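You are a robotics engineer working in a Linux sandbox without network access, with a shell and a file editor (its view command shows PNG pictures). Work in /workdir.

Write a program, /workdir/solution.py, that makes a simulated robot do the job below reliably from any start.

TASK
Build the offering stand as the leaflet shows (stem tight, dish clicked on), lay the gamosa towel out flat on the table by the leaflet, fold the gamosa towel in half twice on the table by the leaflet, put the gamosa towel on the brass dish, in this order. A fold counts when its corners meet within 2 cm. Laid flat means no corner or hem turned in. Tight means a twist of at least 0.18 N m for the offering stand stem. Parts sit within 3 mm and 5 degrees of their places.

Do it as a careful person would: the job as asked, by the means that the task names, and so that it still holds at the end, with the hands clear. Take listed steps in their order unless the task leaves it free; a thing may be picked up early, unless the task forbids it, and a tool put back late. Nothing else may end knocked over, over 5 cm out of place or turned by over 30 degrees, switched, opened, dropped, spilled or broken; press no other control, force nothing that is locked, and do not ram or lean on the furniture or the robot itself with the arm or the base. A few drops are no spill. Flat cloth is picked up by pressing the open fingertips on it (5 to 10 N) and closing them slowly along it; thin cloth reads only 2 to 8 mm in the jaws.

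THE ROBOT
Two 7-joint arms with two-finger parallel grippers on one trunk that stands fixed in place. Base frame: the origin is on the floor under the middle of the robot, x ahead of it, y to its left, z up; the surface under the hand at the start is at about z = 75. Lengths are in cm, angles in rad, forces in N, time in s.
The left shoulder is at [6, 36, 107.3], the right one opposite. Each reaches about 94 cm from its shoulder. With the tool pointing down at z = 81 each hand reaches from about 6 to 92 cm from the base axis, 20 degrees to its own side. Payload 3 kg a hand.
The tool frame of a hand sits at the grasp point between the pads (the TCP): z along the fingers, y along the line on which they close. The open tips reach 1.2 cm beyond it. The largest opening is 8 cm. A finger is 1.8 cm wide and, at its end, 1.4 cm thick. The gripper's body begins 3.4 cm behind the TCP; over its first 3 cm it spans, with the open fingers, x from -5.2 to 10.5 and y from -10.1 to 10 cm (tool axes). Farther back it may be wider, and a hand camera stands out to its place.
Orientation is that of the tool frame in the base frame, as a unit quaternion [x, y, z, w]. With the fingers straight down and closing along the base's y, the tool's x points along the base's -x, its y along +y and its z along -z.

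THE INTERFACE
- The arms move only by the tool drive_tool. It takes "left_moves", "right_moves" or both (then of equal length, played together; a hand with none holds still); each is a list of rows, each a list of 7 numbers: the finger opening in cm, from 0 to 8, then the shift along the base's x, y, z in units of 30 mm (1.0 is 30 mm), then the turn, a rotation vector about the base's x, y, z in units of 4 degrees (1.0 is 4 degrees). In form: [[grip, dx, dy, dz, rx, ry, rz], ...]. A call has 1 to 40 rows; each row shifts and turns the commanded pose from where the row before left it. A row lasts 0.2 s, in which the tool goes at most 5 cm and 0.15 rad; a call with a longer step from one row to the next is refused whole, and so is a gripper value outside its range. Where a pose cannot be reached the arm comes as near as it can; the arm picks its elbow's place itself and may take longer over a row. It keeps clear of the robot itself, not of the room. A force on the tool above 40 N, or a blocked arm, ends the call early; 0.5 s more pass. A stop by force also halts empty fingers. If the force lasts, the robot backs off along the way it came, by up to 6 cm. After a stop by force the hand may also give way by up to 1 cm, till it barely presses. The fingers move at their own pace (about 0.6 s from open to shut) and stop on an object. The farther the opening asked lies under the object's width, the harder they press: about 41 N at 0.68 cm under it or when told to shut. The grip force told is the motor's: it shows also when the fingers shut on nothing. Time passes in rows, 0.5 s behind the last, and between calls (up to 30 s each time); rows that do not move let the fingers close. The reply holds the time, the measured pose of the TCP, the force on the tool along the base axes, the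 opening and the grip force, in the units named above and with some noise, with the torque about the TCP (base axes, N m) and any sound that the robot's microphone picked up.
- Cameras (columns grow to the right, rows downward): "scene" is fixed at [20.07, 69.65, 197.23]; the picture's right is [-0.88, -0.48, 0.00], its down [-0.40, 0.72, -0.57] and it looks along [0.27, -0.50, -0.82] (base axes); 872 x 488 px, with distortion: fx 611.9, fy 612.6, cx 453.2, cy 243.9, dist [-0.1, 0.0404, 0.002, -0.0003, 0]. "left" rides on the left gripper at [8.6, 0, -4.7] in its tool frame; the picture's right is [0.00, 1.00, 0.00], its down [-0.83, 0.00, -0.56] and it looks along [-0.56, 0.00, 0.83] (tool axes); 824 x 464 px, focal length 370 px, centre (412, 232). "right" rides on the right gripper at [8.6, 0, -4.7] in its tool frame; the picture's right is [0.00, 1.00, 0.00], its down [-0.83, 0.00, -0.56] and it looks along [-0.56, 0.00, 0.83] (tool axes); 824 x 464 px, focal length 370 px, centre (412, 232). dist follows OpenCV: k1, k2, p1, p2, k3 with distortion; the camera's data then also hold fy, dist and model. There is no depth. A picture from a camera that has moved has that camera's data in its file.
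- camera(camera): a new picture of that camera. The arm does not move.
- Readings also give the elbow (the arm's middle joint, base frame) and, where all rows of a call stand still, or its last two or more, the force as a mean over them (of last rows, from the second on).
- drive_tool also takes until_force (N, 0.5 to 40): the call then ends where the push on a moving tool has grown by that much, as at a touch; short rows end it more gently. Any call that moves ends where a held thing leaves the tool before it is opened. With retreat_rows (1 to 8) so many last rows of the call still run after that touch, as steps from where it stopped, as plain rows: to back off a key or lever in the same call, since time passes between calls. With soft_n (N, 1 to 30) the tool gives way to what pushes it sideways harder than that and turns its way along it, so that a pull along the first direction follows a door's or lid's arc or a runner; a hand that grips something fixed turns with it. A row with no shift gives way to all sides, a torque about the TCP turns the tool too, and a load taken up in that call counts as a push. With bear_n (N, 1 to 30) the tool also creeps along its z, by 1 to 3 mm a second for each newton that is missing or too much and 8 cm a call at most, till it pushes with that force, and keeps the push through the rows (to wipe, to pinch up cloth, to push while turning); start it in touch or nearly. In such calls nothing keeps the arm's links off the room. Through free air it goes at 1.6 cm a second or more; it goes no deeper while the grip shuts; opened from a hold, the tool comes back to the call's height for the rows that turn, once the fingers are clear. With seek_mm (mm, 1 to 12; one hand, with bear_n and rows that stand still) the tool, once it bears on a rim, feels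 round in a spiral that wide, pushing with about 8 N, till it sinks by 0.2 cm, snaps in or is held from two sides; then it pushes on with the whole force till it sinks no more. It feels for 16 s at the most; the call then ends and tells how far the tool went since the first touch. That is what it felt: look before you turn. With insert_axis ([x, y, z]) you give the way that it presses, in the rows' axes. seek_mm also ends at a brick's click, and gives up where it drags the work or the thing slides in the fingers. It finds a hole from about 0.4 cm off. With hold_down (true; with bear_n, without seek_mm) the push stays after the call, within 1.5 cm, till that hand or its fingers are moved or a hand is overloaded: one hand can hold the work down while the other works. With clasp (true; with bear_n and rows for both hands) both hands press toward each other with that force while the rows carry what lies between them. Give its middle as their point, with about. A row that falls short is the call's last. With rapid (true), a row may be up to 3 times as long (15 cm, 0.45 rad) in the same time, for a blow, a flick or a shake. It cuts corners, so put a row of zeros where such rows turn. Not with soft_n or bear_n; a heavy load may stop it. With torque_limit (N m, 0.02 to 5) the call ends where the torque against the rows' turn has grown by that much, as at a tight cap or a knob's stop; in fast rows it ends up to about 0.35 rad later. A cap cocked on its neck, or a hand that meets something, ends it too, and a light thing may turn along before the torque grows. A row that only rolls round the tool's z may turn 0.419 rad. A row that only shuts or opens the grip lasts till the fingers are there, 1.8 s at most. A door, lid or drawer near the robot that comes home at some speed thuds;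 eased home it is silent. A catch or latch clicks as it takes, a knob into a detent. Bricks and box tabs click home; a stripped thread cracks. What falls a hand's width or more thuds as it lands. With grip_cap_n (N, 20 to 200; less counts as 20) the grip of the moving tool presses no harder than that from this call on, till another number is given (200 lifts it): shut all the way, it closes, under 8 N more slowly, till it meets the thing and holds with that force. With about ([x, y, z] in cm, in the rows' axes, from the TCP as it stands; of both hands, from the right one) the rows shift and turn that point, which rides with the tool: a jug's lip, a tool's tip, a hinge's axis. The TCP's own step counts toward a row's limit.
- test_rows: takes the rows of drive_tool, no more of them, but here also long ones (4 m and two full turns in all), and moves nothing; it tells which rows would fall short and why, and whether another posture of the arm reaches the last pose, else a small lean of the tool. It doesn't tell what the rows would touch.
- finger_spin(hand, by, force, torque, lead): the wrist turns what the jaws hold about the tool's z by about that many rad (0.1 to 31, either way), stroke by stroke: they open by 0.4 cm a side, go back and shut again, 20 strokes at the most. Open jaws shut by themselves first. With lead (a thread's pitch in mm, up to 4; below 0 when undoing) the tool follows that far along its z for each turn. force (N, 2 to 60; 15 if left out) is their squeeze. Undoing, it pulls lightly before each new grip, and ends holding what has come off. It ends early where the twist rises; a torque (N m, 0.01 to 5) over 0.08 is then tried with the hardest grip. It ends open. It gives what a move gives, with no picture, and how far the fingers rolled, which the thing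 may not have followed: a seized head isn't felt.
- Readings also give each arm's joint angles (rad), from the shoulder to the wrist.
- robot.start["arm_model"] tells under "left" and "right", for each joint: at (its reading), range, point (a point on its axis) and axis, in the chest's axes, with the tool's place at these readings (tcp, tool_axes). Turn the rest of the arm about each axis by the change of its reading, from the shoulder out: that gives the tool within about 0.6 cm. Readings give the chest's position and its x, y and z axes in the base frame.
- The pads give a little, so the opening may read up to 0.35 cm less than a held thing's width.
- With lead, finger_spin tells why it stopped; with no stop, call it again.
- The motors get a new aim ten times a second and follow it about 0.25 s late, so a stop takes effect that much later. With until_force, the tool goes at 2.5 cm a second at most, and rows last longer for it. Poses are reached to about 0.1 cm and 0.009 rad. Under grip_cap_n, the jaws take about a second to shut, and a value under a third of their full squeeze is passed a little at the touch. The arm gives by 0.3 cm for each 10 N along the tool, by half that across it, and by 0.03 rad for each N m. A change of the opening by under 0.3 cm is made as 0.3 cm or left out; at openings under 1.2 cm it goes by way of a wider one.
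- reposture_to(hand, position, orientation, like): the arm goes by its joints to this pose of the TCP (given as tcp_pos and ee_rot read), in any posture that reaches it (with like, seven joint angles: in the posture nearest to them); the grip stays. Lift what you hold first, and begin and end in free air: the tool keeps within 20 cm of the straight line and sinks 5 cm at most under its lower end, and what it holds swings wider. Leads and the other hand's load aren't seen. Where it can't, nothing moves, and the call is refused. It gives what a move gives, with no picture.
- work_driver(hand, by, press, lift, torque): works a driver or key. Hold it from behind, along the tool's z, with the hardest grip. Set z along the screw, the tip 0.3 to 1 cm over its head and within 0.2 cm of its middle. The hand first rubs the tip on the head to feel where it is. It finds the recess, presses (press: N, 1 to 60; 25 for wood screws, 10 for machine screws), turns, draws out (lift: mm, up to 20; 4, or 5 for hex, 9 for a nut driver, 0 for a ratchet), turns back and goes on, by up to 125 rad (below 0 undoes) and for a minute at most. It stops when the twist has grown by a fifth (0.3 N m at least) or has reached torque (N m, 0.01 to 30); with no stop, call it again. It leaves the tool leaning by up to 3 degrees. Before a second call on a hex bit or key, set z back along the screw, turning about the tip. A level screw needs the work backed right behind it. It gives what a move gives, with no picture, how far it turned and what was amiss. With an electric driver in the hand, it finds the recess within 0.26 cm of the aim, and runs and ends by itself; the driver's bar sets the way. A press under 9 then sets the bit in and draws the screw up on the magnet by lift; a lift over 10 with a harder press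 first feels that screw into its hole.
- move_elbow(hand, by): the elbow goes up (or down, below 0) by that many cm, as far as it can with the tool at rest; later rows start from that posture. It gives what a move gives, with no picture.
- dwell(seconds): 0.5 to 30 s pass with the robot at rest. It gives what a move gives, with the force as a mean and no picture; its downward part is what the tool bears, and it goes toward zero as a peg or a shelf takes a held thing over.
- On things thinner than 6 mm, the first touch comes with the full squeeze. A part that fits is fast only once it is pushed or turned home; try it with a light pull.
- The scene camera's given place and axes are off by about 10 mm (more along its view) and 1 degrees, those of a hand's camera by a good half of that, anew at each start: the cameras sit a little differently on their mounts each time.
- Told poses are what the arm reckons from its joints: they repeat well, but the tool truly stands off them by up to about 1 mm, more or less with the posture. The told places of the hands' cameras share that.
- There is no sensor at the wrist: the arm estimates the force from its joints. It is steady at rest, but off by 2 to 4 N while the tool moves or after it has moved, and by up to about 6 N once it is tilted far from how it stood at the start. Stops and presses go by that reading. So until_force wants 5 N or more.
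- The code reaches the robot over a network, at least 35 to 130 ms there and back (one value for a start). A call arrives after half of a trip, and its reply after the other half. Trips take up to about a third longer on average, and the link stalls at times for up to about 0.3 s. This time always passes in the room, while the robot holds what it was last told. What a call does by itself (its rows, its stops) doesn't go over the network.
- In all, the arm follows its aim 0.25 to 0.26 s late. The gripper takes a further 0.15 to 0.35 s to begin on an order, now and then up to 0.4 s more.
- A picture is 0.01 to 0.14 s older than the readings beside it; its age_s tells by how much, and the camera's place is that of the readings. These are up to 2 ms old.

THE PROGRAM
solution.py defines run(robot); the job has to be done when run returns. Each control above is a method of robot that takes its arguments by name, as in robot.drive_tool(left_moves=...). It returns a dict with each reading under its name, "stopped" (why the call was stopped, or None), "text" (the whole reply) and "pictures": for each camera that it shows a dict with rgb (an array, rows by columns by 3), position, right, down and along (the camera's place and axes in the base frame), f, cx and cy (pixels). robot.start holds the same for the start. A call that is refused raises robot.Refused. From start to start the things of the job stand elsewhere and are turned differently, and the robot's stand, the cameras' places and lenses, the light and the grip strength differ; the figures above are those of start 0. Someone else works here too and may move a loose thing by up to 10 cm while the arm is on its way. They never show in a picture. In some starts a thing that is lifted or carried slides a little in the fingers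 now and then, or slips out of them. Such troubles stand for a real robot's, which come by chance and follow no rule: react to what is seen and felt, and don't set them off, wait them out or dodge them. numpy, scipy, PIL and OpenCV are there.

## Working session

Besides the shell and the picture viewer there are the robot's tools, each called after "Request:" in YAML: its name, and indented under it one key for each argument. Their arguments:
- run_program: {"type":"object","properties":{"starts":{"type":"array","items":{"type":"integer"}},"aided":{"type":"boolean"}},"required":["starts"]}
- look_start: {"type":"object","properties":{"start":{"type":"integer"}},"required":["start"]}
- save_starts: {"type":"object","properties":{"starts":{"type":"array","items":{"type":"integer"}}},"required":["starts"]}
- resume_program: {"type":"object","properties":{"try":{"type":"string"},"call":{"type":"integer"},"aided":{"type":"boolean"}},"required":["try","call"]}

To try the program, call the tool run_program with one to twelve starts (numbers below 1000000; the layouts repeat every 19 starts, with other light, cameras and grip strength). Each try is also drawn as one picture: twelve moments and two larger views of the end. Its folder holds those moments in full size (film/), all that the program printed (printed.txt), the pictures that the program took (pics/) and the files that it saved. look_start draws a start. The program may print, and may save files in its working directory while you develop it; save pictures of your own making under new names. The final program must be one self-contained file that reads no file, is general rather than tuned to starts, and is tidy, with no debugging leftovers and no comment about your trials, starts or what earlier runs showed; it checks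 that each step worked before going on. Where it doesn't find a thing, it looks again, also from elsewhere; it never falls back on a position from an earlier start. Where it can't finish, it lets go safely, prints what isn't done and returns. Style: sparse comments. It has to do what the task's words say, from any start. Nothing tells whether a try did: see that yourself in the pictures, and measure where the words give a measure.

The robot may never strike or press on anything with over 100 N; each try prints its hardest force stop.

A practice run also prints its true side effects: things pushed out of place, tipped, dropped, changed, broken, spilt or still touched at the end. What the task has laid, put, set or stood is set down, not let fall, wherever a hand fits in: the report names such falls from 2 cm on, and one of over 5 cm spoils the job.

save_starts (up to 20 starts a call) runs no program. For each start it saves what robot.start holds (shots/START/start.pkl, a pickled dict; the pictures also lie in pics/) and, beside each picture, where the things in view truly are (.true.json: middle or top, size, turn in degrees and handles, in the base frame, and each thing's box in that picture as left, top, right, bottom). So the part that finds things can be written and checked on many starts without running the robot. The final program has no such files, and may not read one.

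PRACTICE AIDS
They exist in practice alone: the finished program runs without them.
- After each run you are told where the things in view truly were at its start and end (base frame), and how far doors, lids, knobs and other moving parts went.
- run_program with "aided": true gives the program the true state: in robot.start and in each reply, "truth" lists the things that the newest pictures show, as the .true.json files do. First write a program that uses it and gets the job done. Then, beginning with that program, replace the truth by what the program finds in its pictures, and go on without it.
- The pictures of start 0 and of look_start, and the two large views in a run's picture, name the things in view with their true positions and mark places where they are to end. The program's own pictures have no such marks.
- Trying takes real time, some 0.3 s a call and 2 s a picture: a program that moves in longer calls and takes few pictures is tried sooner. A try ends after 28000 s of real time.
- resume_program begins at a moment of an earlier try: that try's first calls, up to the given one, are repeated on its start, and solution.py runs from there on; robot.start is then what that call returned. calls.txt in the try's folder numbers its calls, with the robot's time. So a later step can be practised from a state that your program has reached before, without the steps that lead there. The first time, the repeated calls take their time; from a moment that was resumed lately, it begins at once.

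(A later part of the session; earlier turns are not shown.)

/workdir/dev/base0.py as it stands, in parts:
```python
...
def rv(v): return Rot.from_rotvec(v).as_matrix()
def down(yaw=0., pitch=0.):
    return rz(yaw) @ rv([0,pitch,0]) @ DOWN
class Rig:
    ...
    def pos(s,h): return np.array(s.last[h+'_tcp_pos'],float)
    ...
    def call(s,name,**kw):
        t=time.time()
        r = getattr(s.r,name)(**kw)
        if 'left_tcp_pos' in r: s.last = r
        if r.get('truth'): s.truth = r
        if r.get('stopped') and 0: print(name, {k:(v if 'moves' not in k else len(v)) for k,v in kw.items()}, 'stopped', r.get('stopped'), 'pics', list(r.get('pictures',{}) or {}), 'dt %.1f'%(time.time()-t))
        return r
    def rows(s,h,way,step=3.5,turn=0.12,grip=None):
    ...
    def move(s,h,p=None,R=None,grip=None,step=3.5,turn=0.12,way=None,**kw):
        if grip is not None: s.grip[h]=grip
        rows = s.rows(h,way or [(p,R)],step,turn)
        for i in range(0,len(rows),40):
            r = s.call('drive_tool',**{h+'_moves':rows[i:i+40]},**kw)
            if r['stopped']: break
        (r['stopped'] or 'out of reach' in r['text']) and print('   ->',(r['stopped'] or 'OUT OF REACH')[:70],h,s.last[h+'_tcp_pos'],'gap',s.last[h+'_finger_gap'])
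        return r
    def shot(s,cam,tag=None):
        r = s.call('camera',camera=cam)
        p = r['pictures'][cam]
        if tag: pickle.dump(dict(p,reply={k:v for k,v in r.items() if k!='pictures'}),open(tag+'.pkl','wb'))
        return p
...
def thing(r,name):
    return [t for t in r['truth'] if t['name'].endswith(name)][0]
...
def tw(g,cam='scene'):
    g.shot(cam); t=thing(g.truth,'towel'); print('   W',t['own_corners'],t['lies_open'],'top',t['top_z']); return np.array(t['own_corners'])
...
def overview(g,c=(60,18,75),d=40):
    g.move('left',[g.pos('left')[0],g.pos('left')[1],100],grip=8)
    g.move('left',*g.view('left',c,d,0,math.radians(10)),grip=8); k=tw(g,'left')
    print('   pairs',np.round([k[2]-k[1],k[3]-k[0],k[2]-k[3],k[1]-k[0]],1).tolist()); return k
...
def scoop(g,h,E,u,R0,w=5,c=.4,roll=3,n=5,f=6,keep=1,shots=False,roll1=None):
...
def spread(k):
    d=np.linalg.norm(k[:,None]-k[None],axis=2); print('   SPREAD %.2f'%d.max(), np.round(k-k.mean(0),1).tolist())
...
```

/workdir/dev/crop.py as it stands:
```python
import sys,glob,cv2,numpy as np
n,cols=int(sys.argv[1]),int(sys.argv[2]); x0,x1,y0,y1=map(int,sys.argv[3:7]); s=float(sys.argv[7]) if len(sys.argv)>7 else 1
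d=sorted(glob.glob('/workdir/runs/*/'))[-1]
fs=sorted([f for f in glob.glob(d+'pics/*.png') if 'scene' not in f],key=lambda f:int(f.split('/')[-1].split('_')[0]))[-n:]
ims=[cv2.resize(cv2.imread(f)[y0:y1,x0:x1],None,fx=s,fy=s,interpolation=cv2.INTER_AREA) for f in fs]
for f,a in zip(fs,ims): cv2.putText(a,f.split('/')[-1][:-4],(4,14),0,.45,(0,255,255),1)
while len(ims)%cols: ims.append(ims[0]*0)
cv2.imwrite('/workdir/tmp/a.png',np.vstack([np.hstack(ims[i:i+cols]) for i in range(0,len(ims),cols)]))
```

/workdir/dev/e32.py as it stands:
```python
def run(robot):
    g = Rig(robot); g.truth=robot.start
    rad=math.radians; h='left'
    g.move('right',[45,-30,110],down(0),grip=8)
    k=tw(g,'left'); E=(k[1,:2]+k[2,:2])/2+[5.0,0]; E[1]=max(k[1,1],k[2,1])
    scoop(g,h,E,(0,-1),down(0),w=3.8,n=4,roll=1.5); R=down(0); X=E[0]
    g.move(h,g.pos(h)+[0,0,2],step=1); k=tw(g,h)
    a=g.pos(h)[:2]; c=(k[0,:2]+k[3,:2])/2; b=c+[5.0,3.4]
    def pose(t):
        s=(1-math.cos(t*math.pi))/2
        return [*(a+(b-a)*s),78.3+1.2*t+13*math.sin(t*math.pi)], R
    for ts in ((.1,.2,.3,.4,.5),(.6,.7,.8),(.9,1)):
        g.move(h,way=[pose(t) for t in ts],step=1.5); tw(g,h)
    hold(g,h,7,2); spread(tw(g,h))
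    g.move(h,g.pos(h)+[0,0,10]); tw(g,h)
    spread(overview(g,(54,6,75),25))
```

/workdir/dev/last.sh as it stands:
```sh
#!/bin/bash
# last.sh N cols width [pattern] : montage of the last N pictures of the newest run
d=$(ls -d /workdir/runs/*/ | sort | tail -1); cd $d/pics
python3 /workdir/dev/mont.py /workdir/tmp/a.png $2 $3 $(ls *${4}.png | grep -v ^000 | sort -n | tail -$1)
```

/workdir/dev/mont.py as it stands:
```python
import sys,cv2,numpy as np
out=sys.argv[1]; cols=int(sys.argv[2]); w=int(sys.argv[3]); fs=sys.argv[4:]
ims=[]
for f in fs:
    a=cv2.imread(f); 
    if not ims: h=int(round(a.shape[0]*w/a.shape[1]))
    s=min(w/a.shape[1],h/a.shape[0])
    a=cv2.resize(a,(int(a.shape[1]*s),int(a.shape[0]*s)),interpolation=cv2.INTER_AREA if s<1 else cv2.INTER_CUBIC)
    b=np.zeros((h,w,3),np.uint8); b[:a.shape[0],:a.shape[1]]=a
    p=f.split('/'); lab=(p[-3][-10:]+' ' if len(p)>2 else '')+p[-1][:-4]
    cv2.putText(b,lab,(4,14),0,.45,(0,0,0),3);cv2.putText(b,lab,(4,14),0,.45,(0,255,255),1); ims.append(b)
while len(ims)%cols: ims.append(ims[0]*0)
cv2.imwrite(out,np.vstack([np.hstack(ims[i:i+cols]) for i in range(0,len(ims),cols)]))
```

View /workdir/tmp/a.png

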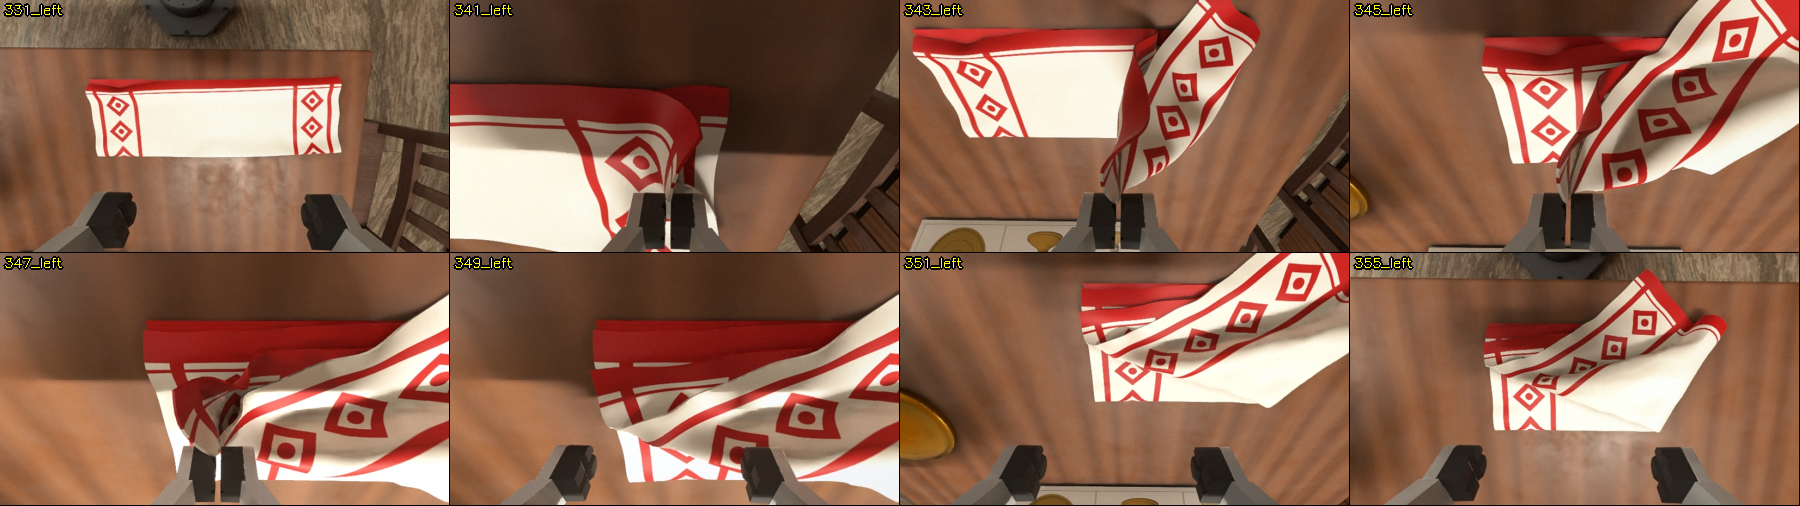

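```bash
cd /workdir/dev
cat >> base0.py <<'E'
def scoop3(g,h,E,u,R0,w=5,t=.26,c=.5,n=4,f=6,vary=1.,end=1.3):
    u=np.array([*u,0.]); ax=np.cross(u,[0,0,1]); th=lambda s: t/(w+1.4)+vary*(t/(max(s,end)+1.4)-t/(w+1.4))
    p=np.array([*E,0.])+u*(w/2-c)
    g.move(h,[*p[:2],max(g.pos(h)[2],80)],rv(ax*th(w))@R0,grip=w); g.move(h,[*p[:2],78]); g.call('drive_tool',**{h+'_moves':g.rows(h,[([*p[:2],75],None)],step=.5)},until_force=5)
    z=g.pos(h)[2]; prev=w
    for s in list(np.linspace(w,end,n)[1:])+[0]:
        d=u*(prev-s)/2/3; r=np.degrees(ax*(th(s)-th(prev)))/4; prev=s
        q=g.call('drive_tool',**{h+'_moves':[[float(x) for x in (s,*(d/2),*(r/2))]]*2+[[float(s),0,0,0,0,0,0]]*(1 if s else 3)},bear_n=f)
    g.grip[h]=0; return z,q[h+'_finger_gap']
def kk(g,cam):
    g.shot(cam); return np.array(thing(g.truth,'towel')['own_corners'])
E
cat > e33.py <<'E'
def run(robot):
    g = Rig(robot); g.truth=robot.start
    rad=math.radians; h='left'
    g.move('right',[45,-30,110],down(0),grip=8)
    k=kk(g,h)
    for w,t,vary,f in ((5,.3,1,6),(5,.3,0,6),(4,.3,1,6),(4,.3,0,6),(5,.42,0,6),(5,.2,0,6),(4,.3,.5,12),(6,.35,.5,6)):
        E=(k[1,:2]+k[2,:2])/2+[5.0,0]; E[1]=max(k[1,1],k[2,1])
        z,gap=scoop3(g,h,E,(0,-1),down(0),w=w,t=t,vary=vary,f=f)
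        k1=kk(g,h); g.move(h,g.pos(h)+[0,0,3],down(0),step=1); k2=kk(g,h); gap2=g.last[h+'_finger_gap']
        g.move(h,g.pos(h)+[0,.5,0]); g.move(h,grip=7); g.move(h,g.pos(h)+[0,0,4]); k=kk(g,h)
        print((w,t,vary,f),'z',z,'gap',gap,gap2,'lift',k2[1].tolist(),k2[2].tolist(),'after',k[1].tolist(),k[2].tolist())
E
cat base0.py e33.py > ../solution.py
```

```text
(no output)
```

Request:
resume_program:
  try: "040_start2"
  call: 271
  aided: true

```text
start 2: the program ran to its end; ended at 525 s after 114 calls; force stops 0; side effects: none; picture: runs/042_start2/film.png
truly, at the start (base frame, cm): offering stand foot middle [65.0, -30.5, 80.3], turned -90.0 degrees; petal ring middle [48.4, -17.5, 75.6], turned 8.0 degrees; silver collar middle [50.0, -28.1, 76.0], turned 5.0 degrees; offering stand stem middle [49.0, -37.4, 77.4], turned -170.0 degrees; brass dish middle [64.0, -4.0, 76.7], turned -90.0 degrees; gamosa towel middle [57.5, 26.8, 76.9], its own corners [[51.3, 30.7, 76.1], [51.1, 17.8, 78.3], [60.0, 12.0, 76.1], [63.4, 31.8, 75.1]], 28% lying open; table by the leaflet top [64.5, 0.0, 75.0], turned -90.0 degrees; brass dish top [64.0, -4.0, 76.5], turned -90.0 degrees; offering stand leaflet middle [90.0, 0.0, 88.3], turned -90.0 degrees
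truly, at the end (base frame, cm): offering stand foot middle [65.3, -31.2, 80.3], turned -93.0 degrees; petal ring middle [65.3, -31.3, 82.0], turned -1.0 degrees; silver collar middle [65.3, -31.2, 83.6], turned 1.0 degrees; brass dish middle [65.3, -31.2, 91.8], turned -87.0 degrees; gamosa towel middle [54.2, 18.2, 75.3], its own corners [[47.3, -2.4, 75.2], [51.3, 36.8, 75.1], [49.8, 38.9, 75.1], [47.8, -2.2, 75.3]], 49% lying open; table by the leaflet top [64.5, 0.0, 75.0], turned -90.0 degrees; brass dish top [65.3, -31.2, 91.5], turned -87.0 degrees
(5, 0.3, 1, 6) z 76.49 gap 0.52 0.52 lift [48.1, 34.2, 76.6] [49.1, 34.3, 81.0] after [48.6, 35.4, 75.1] [47.0, 36.4, 77.3]
(5, 0.3, 0, 6) z 76.37 gap 0.63 0.44 lift [49.0, 32.7, 78.4] [49.0, 33.0, 82.2] after [49.7, 37.0, 75.1] [48.1, 37.9, 75.5]
(4, 0.3, 1, 6) z 76.49 gap 0.37 0.22 lift [50.7, 36.5, 75.1] [48.2, 37.1, 77.7] after [50.5, 36.7, 75.1] [47.9, 38.0, 76.0]
(4, 0.3, 0, 6) z 76.48 gap 0.3 0.26 lift [51.1, 36.3, 75.1] [49.8, 36.4, 80.4] after [50.8, 36.4, 75.1] [48.5, 38.1, 75.4]
(5, 0.42, 0, 6) z 76.47 gap 0.33 0.3 lift [50.9, 36.2, 75.1] [49.6, 35.6, 81.0] after [50.8, 36.4, 75.1] [49.0, 38.5, 75.1]
(5, 0.2, 0, 6) z 76.56 gap 0.33 0.3 lift [51.1, 36.2, 75.1] [50.7, 36.5, 79.7] after [51.1, 36.4, 75.1] [49.7, 38.6, 75.1]
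(4, 0.3, 0.5, 12) z 76.49 gap 0.33 0.22 lift [51.3, 36.1, 75.1] [49.6, 37.9, 76.6] after [51.4, 36.3, 75.1] [49.8, 38.7, 75.1]
(6, 0.35, 0.5, 6) z 76.4 gap 0.48 0.48 lift [53.1, 35.5, 75.1] [50.7, 37.2, 79.8] after [51.3, 36.8, 75.1] [49.8, 38.9, 75.1]
```

```bash
cd /workdir/dev; python3 crop.py 24 6 200 700 60 464 0.6
```

```text
(no output)
```

View /workdir/tmp/a.png

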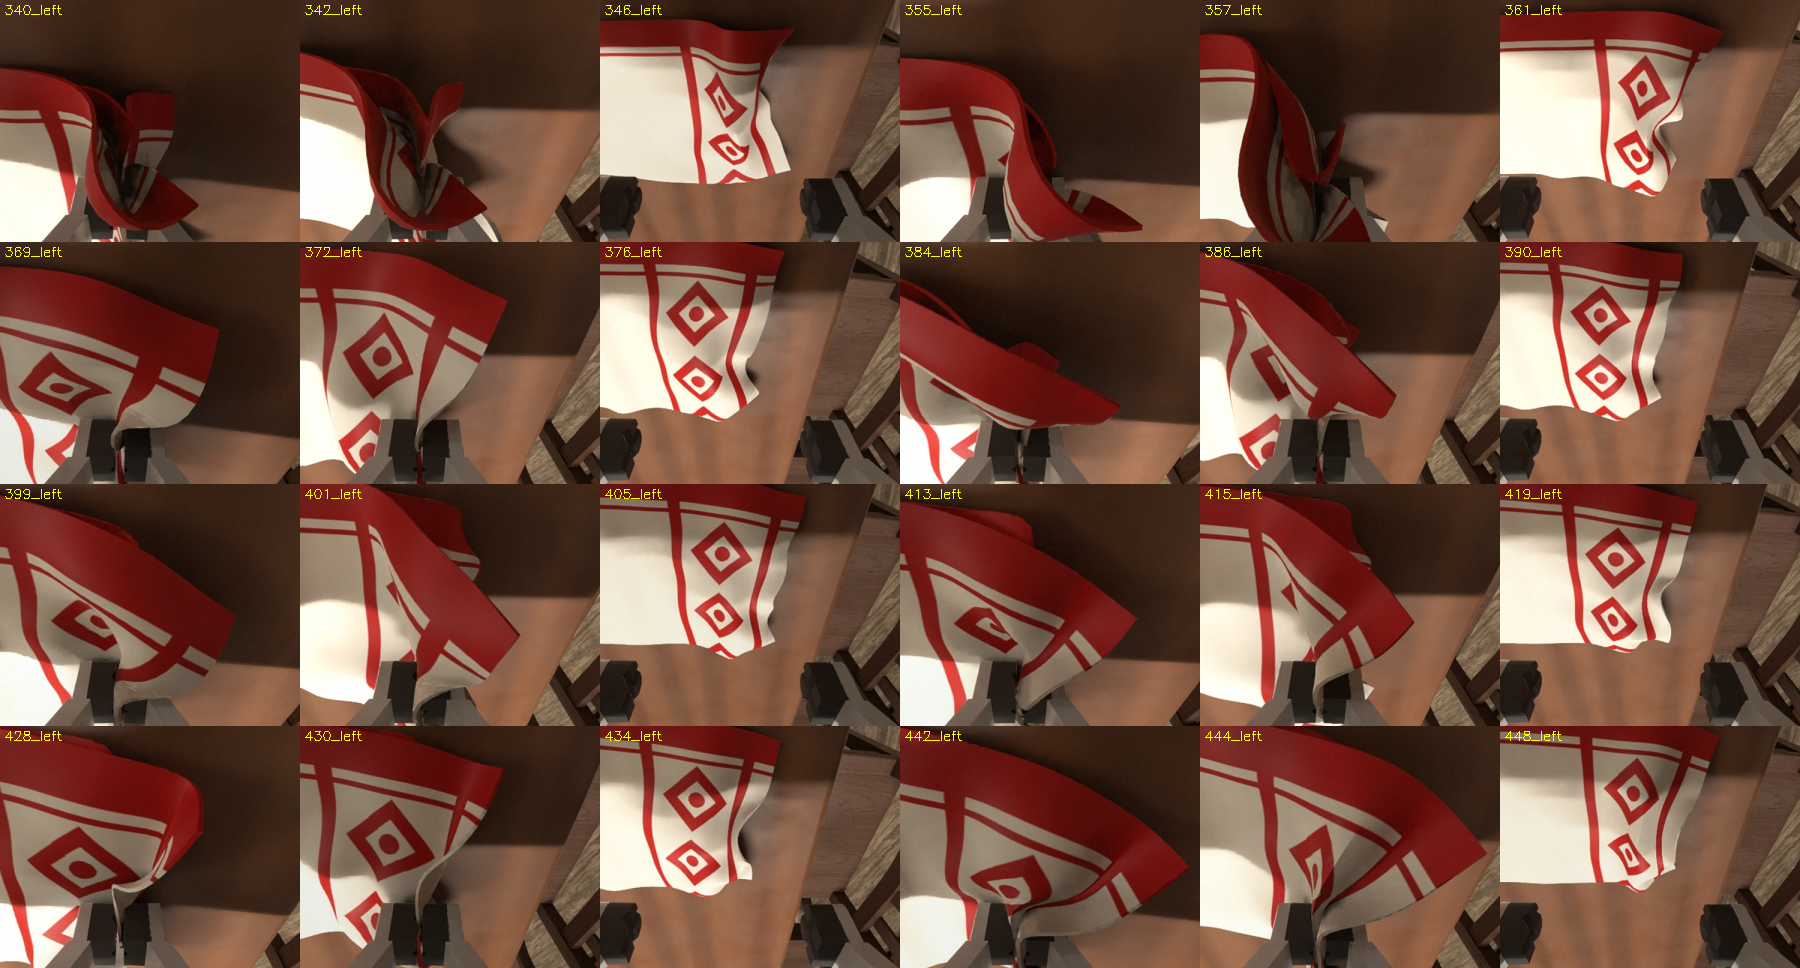

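```bash
cd /workdir/dev
python3 - <<'E'
s=open('e32.py').read()
s=s.replace("+[5.0,0]","+[6.0,0]").replace("scoop(g,h,E,(0,-1),down(0),w=3.8,n=4,roll=1.5)","print(scoop3(g,h,E,(0,-1),down(0),w=4.6,t=.3))").replace("c+[5.0,3.4]","c+[6.0,4.4]").replace("78.3+1.2*t","78.3+2.2*t")
open('e32.py','w').write(s)
E
cat base0.py e32.py > ../solution.py
```

```text
(no output)
```

Request:
resume_program:
  try: "040_start2"
  call: 271
  aided: true

```text
start 2: the program ran to its end; ended at 437 s after 24 calls; force stops 0; side effects: none; picture: runs/043_start2/film.png
truly, at the start (base frame, cm): offering stand foot middle [65.0, -30.5, 80.3], turned -90.0 degrees; petal ring middle [48.4, -17.5, 75.6], turned 8.0 degrees; silver collar middle [50.0, -28.1, 76.0], turned 5.0 degrees; offering stand stem middle [49.0, -37.4, 77.4], turned -170.0 degrees; brass dish middle [64.0, -4.0, 76.7], turned -90.0 degrees; gamosa towel middle [57.5, 26.8, 76.9], its own corners [[51.3, 30.7, 76.1], [51.1, 17.8, 78.3], [60.0, 12.0, 76.1], [63.4, 31.8, 75.1]], 28% lying open; table by the leaflet top [64.5, 0.0, 75.0], turned -90.0 degrees; brass dish top [64.0, -4.0, 76.5], turned -90.0 degrees; offering stand leaflet middle [90.0, 0.0, 88.3], turned -90.0 degrees
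truly, at the end (base frame, cm): offering stand foot middle [65.3, -31.2, 80.3], turned -93.0 degrees; silver collar middle [65.3, -31.2, 83.6], turned 1.0 degrees; brass dish middle [65.3, -31.2, 91.8], turned -87.0 degrees; gamosa towel middle [53.7, 4.9, 75.5], its own corners [[47.6, -3.9, 75.1], [48.5, 2.1, 75.8], [46.6, -0.5, 77.6], [47.9, -4.1, 75.2]], 24% lying open; table by the leaflet top [64.5, 0.0, 75.0], turned -90.0 degrees; brass dish top [65.3, -31.2, 91.5], turned -87.0 degrees; offering stand leaflet middle [90.0, 0.0, 88.3], turned -90.0 degrees
   W [[47.6, -3.9, 75.4], [47.6, 37.2, 75.1], [46.8, 36.9, 75.2], [48.2, -3.9, 75.5]] 0.51 top 76.8
(np.float64(76.39), 0.48)
   W [[47.6, -3.9, 75.5], [49.2, 35.6, 76.7], [47.4, 35.4, 78.6], [48.2, -3.9, 75.5]] 0.48 top 78.9
   W [[47.6, -3.9, 75.5], [49.3, 19.2, 91.1], [47.6, 18.7, 93.0], [48.3, -3.9, 75.5]] 0.29 top 93.9
   W [[47.6, -3.9, 75.5], [49.4, 5.8, 86.4], [47.7, 5.3, 88.1], [48.3, -3.9, 75.5]] 0.25 top 89.2
   W [[47.6, -3.9, 75.4], [49.1, 1.8, 78.7], [47.5, 1.6, 80.1], [48.3, -3.8, 75.7]] 0.24 top 81.2
   #  | [53.88, 0.45, 80.5] [-3.3, -0.7, -0.7] [0.12, -0.31, 0.06] 6.96 0.0 {'clock': 433.0}
   W [[47.6, -3.9, 75.1], [48.5, 2.1, 75.8], [46.6, -0.5, 77.6], [47.9, -4.1, 75.2]] 0.24 top 77.8
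   SPREAD 6.26 [[-0.0, -2.3, -0.8], [0.9, 3.7, -0.1], [-1.0, 1.1, 1.7], [0.2, -2.5, -0.7]]
   W [[47.6, -3.9, 75.1], [48.5, 2.1, 75.8], [46.6, -0.5, 77.6], [47.9, -4.1, 75.2]] 0.24 top 77.8
   W [[47.6, -3.9, 75.1], [48.5, 2.1, 75.8], [46.6, -0.5, 77.6], [47.9, -4.1, 75.2]] 0.24 top 77.8
   pairs [[-1.9, -2.6, 1.8], [0.3, -0.2, 0.1], [-1.3, 3.6, 2.4], [0.9, 6.0, 0.7]]
   SPREAD 6.26 [[-0.0, -2.3, -0.8], [0.9, 3.7, -0.1], [-1.0, 1.1, 1.7], [0.2, -2.5, -0.7]]
```

```bash
cd /workdir/dev; bash last.sh 8 4 450
```

```text
(no output)
```

View /workdir/tmp/a.png

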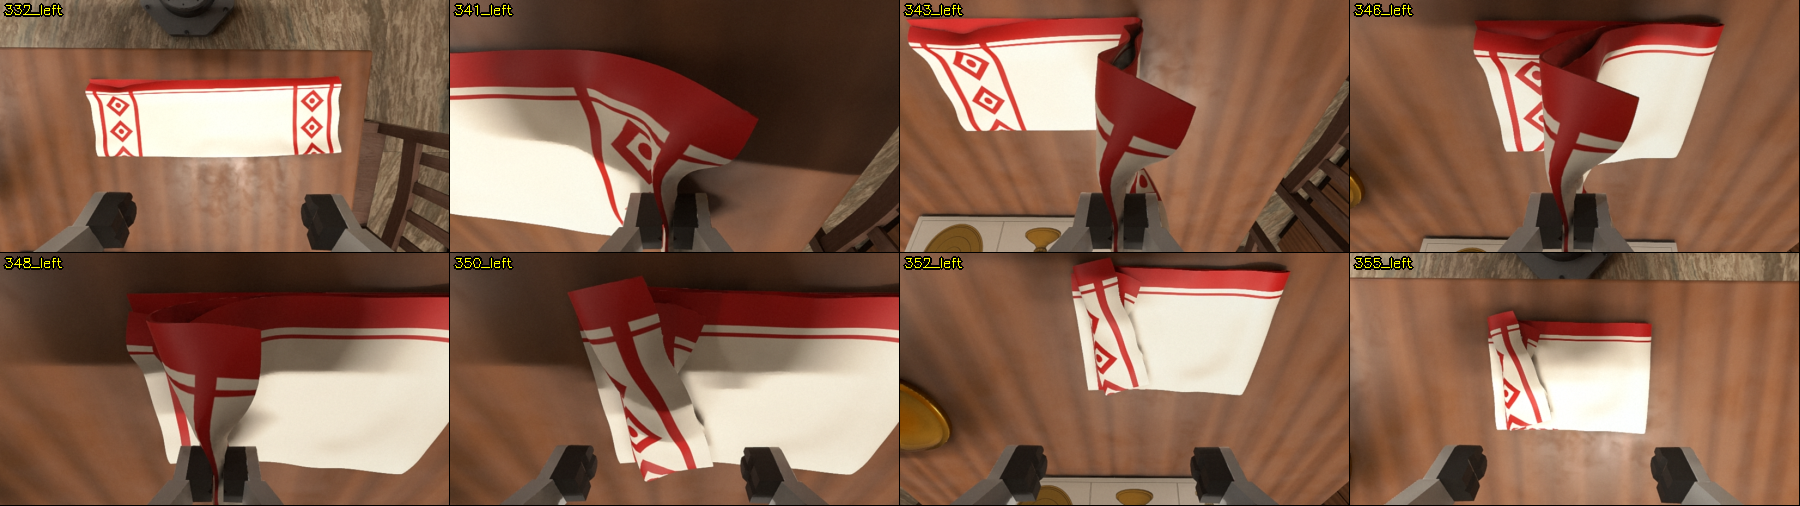

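```bash
cd /workdir
cat dev/e24.py; cut -c1-170 runs/032_start2/printed.txt; cd runs/032_start2/pics; python3 /workdir/dev/mont.py /workdir/tmp/a.png 4 450 $(ls *.png | sort -n | tail -12)
```

```text
def run(robot):
    g = Rig(robot); g.truth=robot.start
    rad=math.radians; h='left'
    g.move('right',*g.view('right',[57,12,80],48,rad(70),rad(45)),grip=8)
    k=tw(g,'left'); E=k[1,:2]+[5.8,0]
    scoop(g,h,E,(0,-1),down(0),w=4.4); R=down(0); X=E[0]
    g.move(h,g.pos(h)+[0,0,4],step=1); tw(g,h)
    g.move(h,way=[([X,27,93],R),([X,22,108],R),([X,22,118.5],R),([X,40,118.5],R)],step=2); g.call('dwell',seconds=2); tw(g)
    g.move(h,way=[([X,26,111],R)],step=2); tw(g); g.shot('right')
    g.move(h,way=[([X,8,93],R)],step=2); k=tw(g); g.shot('right')
    c=(k[0,:2]+k[3,:2])/2; X=c[0]+5.8
    g.move(h,way=[([X,c[1]-17,89],R),([X,c[1]-10,83],R)],step=1.5); k=tw(g,h)
    c=(k[0,:2]+k[3,:2])/2
    g.move(h,[c[0]+5.8,c[1]-3.8,78],step=1.5); tw(g,h)
    letgo(g,h,(0,-1),R); tw(g,h)
    g.move(h,g.pos(h)+[0,0,10]); tw(g,h); g.move('right',[45,-25,110],down(0))
    overview(g,(57,20,75),30)
   W [[49.3, -4.7, 75.5], [50.8, 36.9, 75.1], [50.9, 36.3, 76.1], [50.9, -4.4, 75.3]] 0.52 top 76.9
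   -> stopped in row 7 (left hand): the force on the tool changed by as much left [56.54, 35.13, 76.39] gap 4.4
   #  | [56.67, 32.99, 76.37] [-2.3, 1.1, 5.6] [-0.1, -0.24, -0.02] 0.44 41.7 {'clock': 411.4}
   W [[49.2, -4.5, 75.5], [52.8, 36.0, 77.4], [52.2, 31.0, 83.1], [50.8, -4.2, 75.3]] 0.49 top 83.1
   W [[53.4, 39.9, 78.4], [53.4, 43.9, 116.4], [54.7, 36.1, 119.7], [54.0, 39.7, 78.9]] 0.06 top 119.9
   W [[53.5, 33.1, 75.1], [53.3, 29.9, 108.9], [54.8, 22.1, 112.2], [54.5, 30.9, 75.1]] 0.11 top 112.4
   W [[54.5, 32.9, 75.1], [53.3, 11.8, 91.0], [56.1, 4.4, 93.6], [54.1, 31.2, 75.1]] 0.29 top 94.3
   W [[54.5, 32.9, 75.1], [56.7, 25.9, 80.9], [56.6, 18.8, 84.9], [54.1, 31.2, 75.1]] 0.26 top 84.9
   W [[54.0, 34.2, 75.1], [56.0, 30.8, 75.4], [56.1, 25.7, 80.6], [53.6, 32.2, 75.1]] 0.27 top 80.6
   -> stopped in row 7 (left hand): the force on the tool changed by as much left [60.2, 28.24, 76.82] gap 0.41
   #  | [60.12, 30.55, 77.17] [-2.4, -0.3, 1.0] [0.1, -0.24, -0.08] 5.03 0.1 {'clock': 439.9}
   W [[54.4, 35.3, 75.1], [55.0, 32.0, 75.5], [54.4, 30.1, 78.7], [53.5, 32.6, 75.1]] 0.27 top 78.7
   W [[54.3, 35.3, 75.1], [55.0, 32.0, 75.5], [53.9, 31.1, 77.5], [53.5, 32.6, 75.1]] 0.27 top 78.4
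   W [[54.3, 35.3, 75.1], [55.0, 32.0, 75.5], [53.9, 31.1, 77.5], [53.5, 32.6, 75.1]] 0.27 top 78.4
   pairs [[-1.1, -0.9, 2.0], [-0.8, -2.7, 0.0], [0.4, -1.5, 2.4], [0.7, -3.3, 0.4]]
```

View /workdir/tmp/a.png

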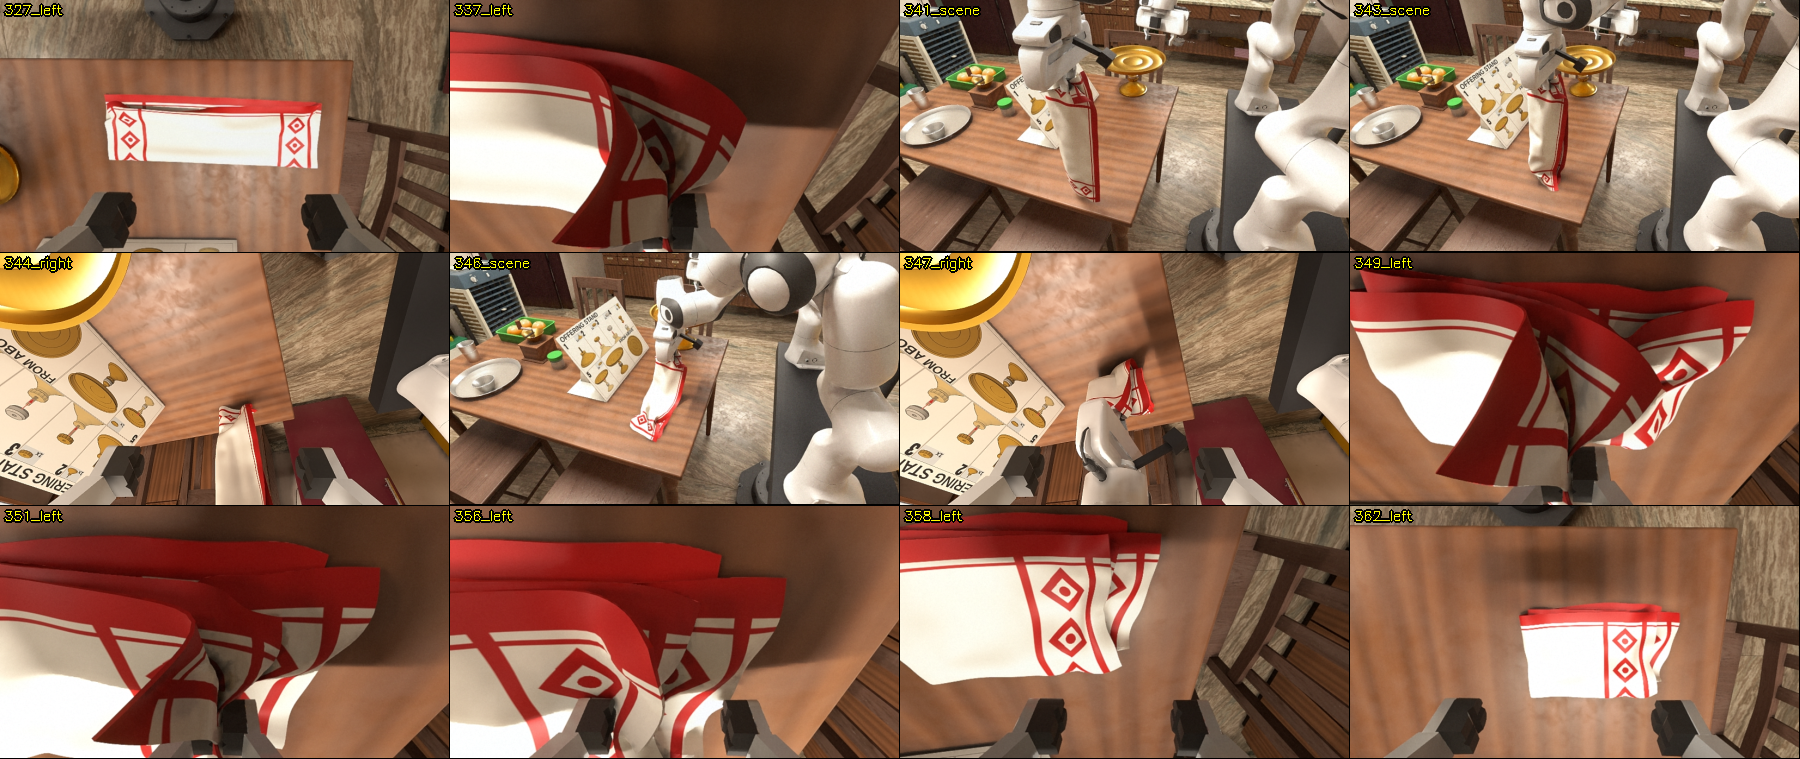

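```bash
cd /workdir/dev; cat > e34.py <<'E'
def run(robot):
    g = Rig(robot); g.truth=robot.start
    rad=math.radians; h='left'; R=down(0)
    k=kk(g,h); spread(k)
    for d,H in ((3.5,5),(3.5,3),(6,5),(3.5,8),(6,3)):
        E=np.array([k[:,0].mean()+d,k[:,1].min()])
        z,gap=scoop3(g,h,E,(0,1),R,w=5.5,t=.42,n=5,vary=.5); X,Y=g.pos(h)[:2]; kk(g,h)
        g.move(h,way=[([X,Y,79],R),([X,Y+3,90],R),([X,Y+6,98],R),([X,Y+18,98],R)],step=2); g.call('dwell',seconds=1)
        g.move(h,way=[([X,Y+14,93],R),([X,Y+6,85],R),([X,Y+1,77+H],R),([X,Y-1,76.3+H],R)],step=1.5); k1=kk(g,h)
        g.move(h,grip=7); g.move(h,g.pos(h)+[0,0,2]); k=kk(g,h)
        print((d,H),z,gap); spread(k)
E
cat base0.py e34.py > ../solution.py
```

```text
(no output)
```

Request:
resume_program:
  try: "033_start2"
  call: 300
  aided: true

```text
start 2: the program ran to its end; ended at 548 s after 81 calls; force stops 2, the hardest at 40 N; side effects: none; picture: runs/044_start2/film.png
truly, at the start (base frame, cm): offering stand foot middle [65.0, -30.5, 80.3], turned -90.0 degrees; petal ring middle [48.4, -17.5, 75.6], turned 8.0 degrees; silver collar middle [50.0, -28.1, 76.0], turned 5.0 degrees; offering stand stem middle [49.0, -37.4, 77.4], turned -170.0 degrees; brass dish middle [64.0, -4.0, 76.7], turned -90.0 degrees; gamosa towel middle [57.5, 26.8, 76.9], its own corners [[51.3, 30.7, 76.1], [51.1, 17.8, 78.3], [60.0, 12.0, 76.1], [63.4, 31.8, 75.1]], 28% lying open; table by the leaflet top [64.5, 0.0, 75.0], turned -90.0 degrees; brass dish top [64.0, -4.0, 76.5], turned -90.0 degrees; offering stand leaflet middle [90.0, 0.0, 88.3], turned -90.0 degrees
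truly, at the end (base frame, cm): offering stand foot middle [65.5, -31.6, 80.3], turned -93.0 degrees; brass dish middle [65.5, -31.6, 91.8], turned -86.0 degrees; gamosa towel middle [57.1, 0.7, 75.7], its own corners [[51.6, -9.2, 75.1], [50.0, -8.6, 75.3], [52.2, -10.1, 75.5], [51.5, -9.2, 75.6]], 26% lying open; table by the leaflet top [64.5, 0.0, 75.0], turned -90.0 degrees; brass dish top [65.5, -31.6, 91.5], turned -86.0 degrees; offering stand leaflet middle [90.0, 0.0, 88.3], turned -90.0 degrees
   SPREAD 2.13 [[-0.7, -0.1, -0.5], [0.6, 0.5, 0.7], [0.2, -1.2, 0.0], [-0.0, 0.9, -0.2]]
(3.5, 5) 76.48 0.41
   SPREAD 2.56 [[-0.1, 0.0, -0.2], [-0.3, -0.2, 0.4], [1.1, -0.9, -0.2], [-0.6, 1.0, 0.0]]
(3.5, 3) 76.47 0.48
   SPREAD 2.48 [[0.7, -0.2, -0.1], [-0.6, -0.4, 0.2], [0.8, -0.6, -0.0], [-0.9, 1.2, 0.1]]
(6, 5) 76.61 0.67
   SPREAD 2.55 [[0.6, -0.2, -0.1], [-0.9, 0.5, 0.0], [1.0, -1.2, -0.1], [-0.5, 0.8, 0.0]]
(3.5, 8) 76.5 0.52
   SPREAD 2.67 [[0.3, 0.1, -0.3], [-1.3, 0.7, -0.1], [0.9, -0.8, 0.1], [0.2, 0.1, 0.2]]
   -> stopped in row 2 (left hand): the force on the tool passed its limit a left [56.83, -6.99, 86.37] gap 5.48
   -> stopped in row 3 (left hand): the force on the tool passed its limit a left [57.04, -7.29, 84.45] gap 5.48
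(6, 3) 83.72 0.0
   SPREAD 2.67 [[0.3, 0.1, -0.3], [-1.3, 0.7, -0.1], [0.9, -0.8, 0.1], [0.2, 0.1, 0.2]]
```

```bash
cd /workdir/dev; python3 crop.py 15 6 150 750 20 464 0.5
```

```text
(no output)
```

View /workdir/tmp/a.png

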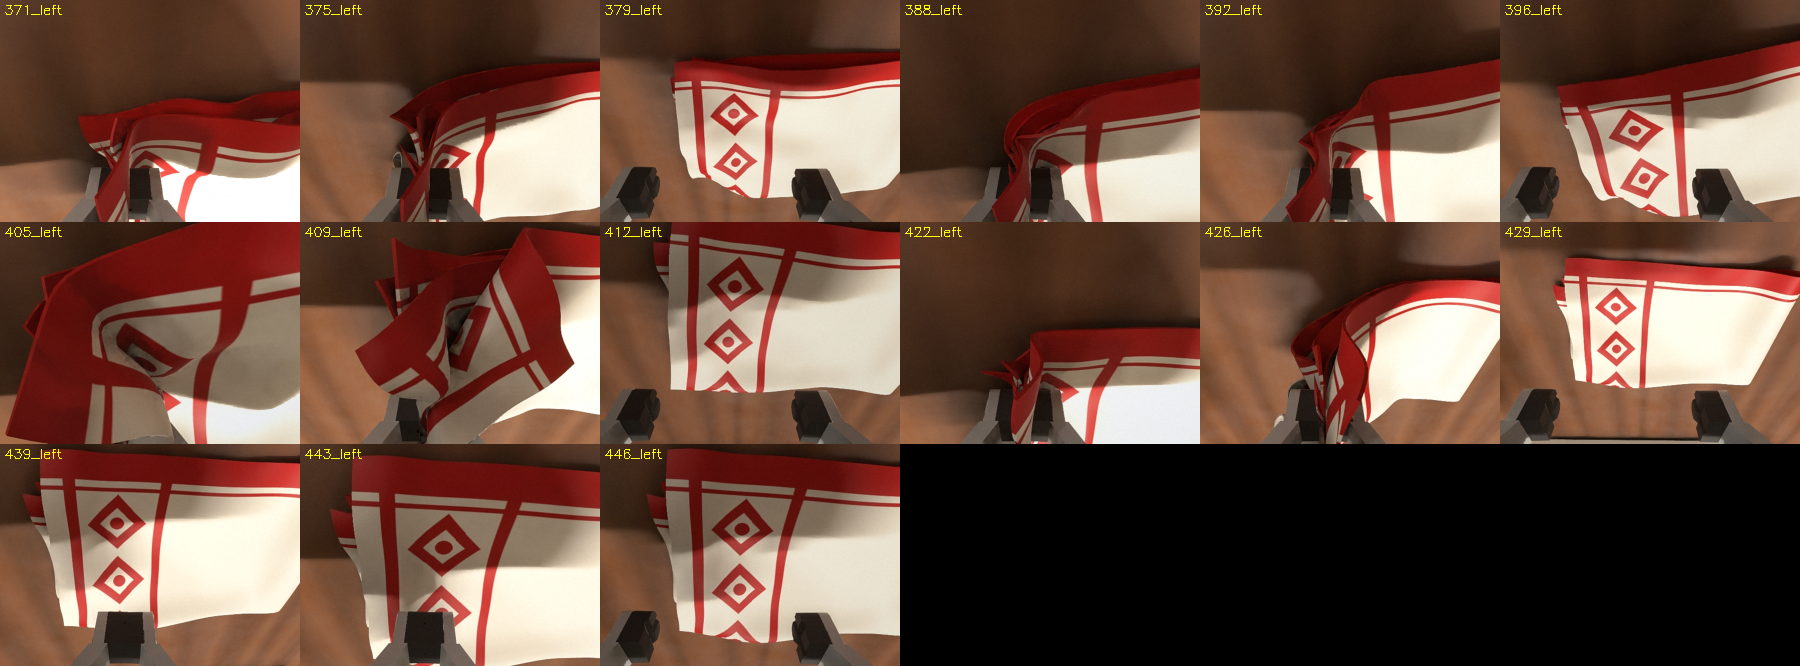

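```bash
cd /workdir/dev
cat > e35.py <<'E'
def run(robot):
    g = Rig(robot); g.truth=robot.start
    rad=math.radians; h='left'; R=down(0)
    g.move('right',[45,-35,110],down(0),grip=8)
    k=kk(g,h); D=5.5; E=np.array([(k[0,0]+k[3,0])/2+D,min(k[0,1],k[3,1])])
    g.move(h,[E[0],E[1]+2,95],R)
    print(scoop3(g,h,E,(0,1),R,w=4.8,t=.3)); X,Y=g.pos(h)[:2]
    g.move(h,g.pos(h)+[0,0,3],R,step=1); tw(g,h)
    g.move(h,way=[([X,Y+6,93],R),([X,Y+10,108],R),([X,Y+10,118],R),([X,-9,118],R)],step=2); g.call('dwell',seconds=2); tw(g)
    for q in ([X,3,111],[X,21,95],[X,33,84],[X,38,81]):
        g.move(h,q,R,step=2); k=tw(g)
    c=(k[1,:2]+k[2,:2])/2; a=g.pos(h)[:2]; b=c+[D,4.3]
    def pose(t):
        s=(1-math.cos(t*math.pi))/2
        return [*(a+(b-a)*s),80.5+11*math.sin(t*math.pi)], R
    for ts in ((.1,.2,.3,.4,.5),(.6,.7,.8),(.9,1)):
        g.move(h,way=[pose(t) for t in ts],step=1.5); tw(g,h)
    g.move(h,grip=7); g.move(h,g.pos(h)+[0,0,10]); spread(tw(g,h))
    spread(overview(g,(54,10,75),25))
E
cat base0.py e35.py > ../solution.py
```

```text
(no output)
```

Request:
resume_program:
  try: "040_start2"
  call: 271
  aided: true

```text
start 2: the program ran to its end; ended at 456 s after 35 calls; force stops 0; side effects: none; picture: runs/045_start2/film.png
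truly, at the start (base frame, cm): offering stand foot middle [65.0, -30.5, 80.3], turned -90.0 degrees; petal ring middle [48.4, -17.5, 75.6], turned 8.0 degrees; silver collar middle [50.0, -28.1, 76.0], turned 5.0 degrees; offering stand stem middle [49.0, -37.4, 77.4], turned -170.0 degrees; brass dish middle [64.0, -4.0, 76.7], turned -90.0 degrees; gamosa towel middle [57.5, 26.8, 76.9], its own corners [[51.3, 30.7, 76.1], [51.1, 17.8, 78.3], [60.0, 12.0, 76.1], [63.4, 31.8, 75.1]], 28% lying open; table by the leaflet top [64.5, 0.0, 75.0], turned -90.0 degrees; brass dish top [64.0, -4.0, 76.5], turned -90.0 degrees; offering stand leaflet middle [90.0, 0.0, 88.3], turned -90.0 degrees
truly, at the end (base frame, cm): offering stand foot middle [65.3, -31.2, 80.3], turned -93.0 degrees; petal ring middle [65.3, -31.3, 82.0], turned -1.0 degrees; silver collar middle [65.3, -31.2, 83.6], turned 1.0 degrees; brass dish middle [65.3, -31.2, 91.8], turned -87.0 degrees; gamosa towel middle [51.9, 11.4, 75.6], its own corners [[45.7, 2.3, 75.6], [52.3, -0.3, 75.1], [41.1, 4.2, 74.6], [46.0, 1.3, 75.7]], 32% lying open; table by the leaflet top [64.5, 0.0, 75.0], turned -90.0 degrees; brass dish top [65.3, -31.2, 91.5], turned -87.0 degrees; offering stand leaflet middle [90.0, 0.0, 88.3], turned -90.0 degrees
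(np.float64(76.38), 0.26)
   W [[49.8, -1.1, 79.9], [47.6, 37.2, 75.1], [46.8, 36.9, 75.2], [49.6, -0.8, 79.8]] 0.47 top 80.7
   W [[48.7, -7.8, 116.8], [47.4, -10.4, 76.7], [46.7, -1.8, 79.1], [50.5, -10.3, 118.4]] 0.07 top 118.5
   W [[48.7, 4.3, 109.7], [51.7, -9.8, 75.1], [46.3, 2.6, 75.1], [50.5, 1.9, 111.4]] 0.15 top 111.4
   W [[48.6, 21.9, 94.0], [51.0, -7.7, 75.3], [46.2, 3.8, 75.1], [50.5, 19.8, 95.4]] 0.36 top 95.4
   W [[48.7, 34.0, 83.6], [52.0, -4.2, 75.1], [45.8, 4.3, 75.1], [50.5, 31.9, 84.5]] 0.47 top 84.5
   W [[48.7, 39.1, 80.5], [52.3, -0.5, 75.1], [41.1, 4.0, 74.7], [50.5, 36.9, 81.5]] 0.5 top 81.5
   W [[48.2, 23.6, 90.5], [52.2, -0.3, 75.1], [41.1, 4.2, 74.6], [49.7, 21.3, 92.1]] 0.37 top 92.2
   W [[47.7, 10.5, 86.4], [52.2, -0.3, 75.1], [41.1, 4.2, 74.6], [49.2, 8.3, 87.7]] 0.32 top 87.9
   W [[47.6, 7.1, 80.6], [52.3, -0.3, 75.1], [41.1, 4.2, 74.6], [48.9, 5.5, 81.3]] 0.31 top 81.5
   W [[45.7, 2.3, 75.6], [52.3, -0.3, 75.1], [41.1, 4.2, 74.6], [46.0, 1.3, 75.7]] 0.32 top 77.9
   SPREAD 12.08 [[-0.6, 0.4, 0.3], [6.0, -2.2, -0.2], [-5.2, 2.3, -0.7], [-0.3, -0.6, 0.5]]
   W [[45.7, 2.3, 75.6], [52.3, -0.3, 75.1], [41.1, 4.2, 74.6], [46.0, 1.3, 75.7]] 0.32 top 77.9
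   pairs [[-11.2, 4.5, -0.5], [0.3, -1.0, 0.1], [-4.9, 2.9, -1.1], [6.6, -2.6, -0.5]]
   SPREAD 12.08 [[-0.6, 0.4, 0.3], [6.0, -2.2, -0.2], [-5.2, 2.3, -0.7], [-0.3, -0.6, 0.5]]
```

```bash
cd /workdir/dev; bash last.sh 11 4 450
```

```text
(no output)
```

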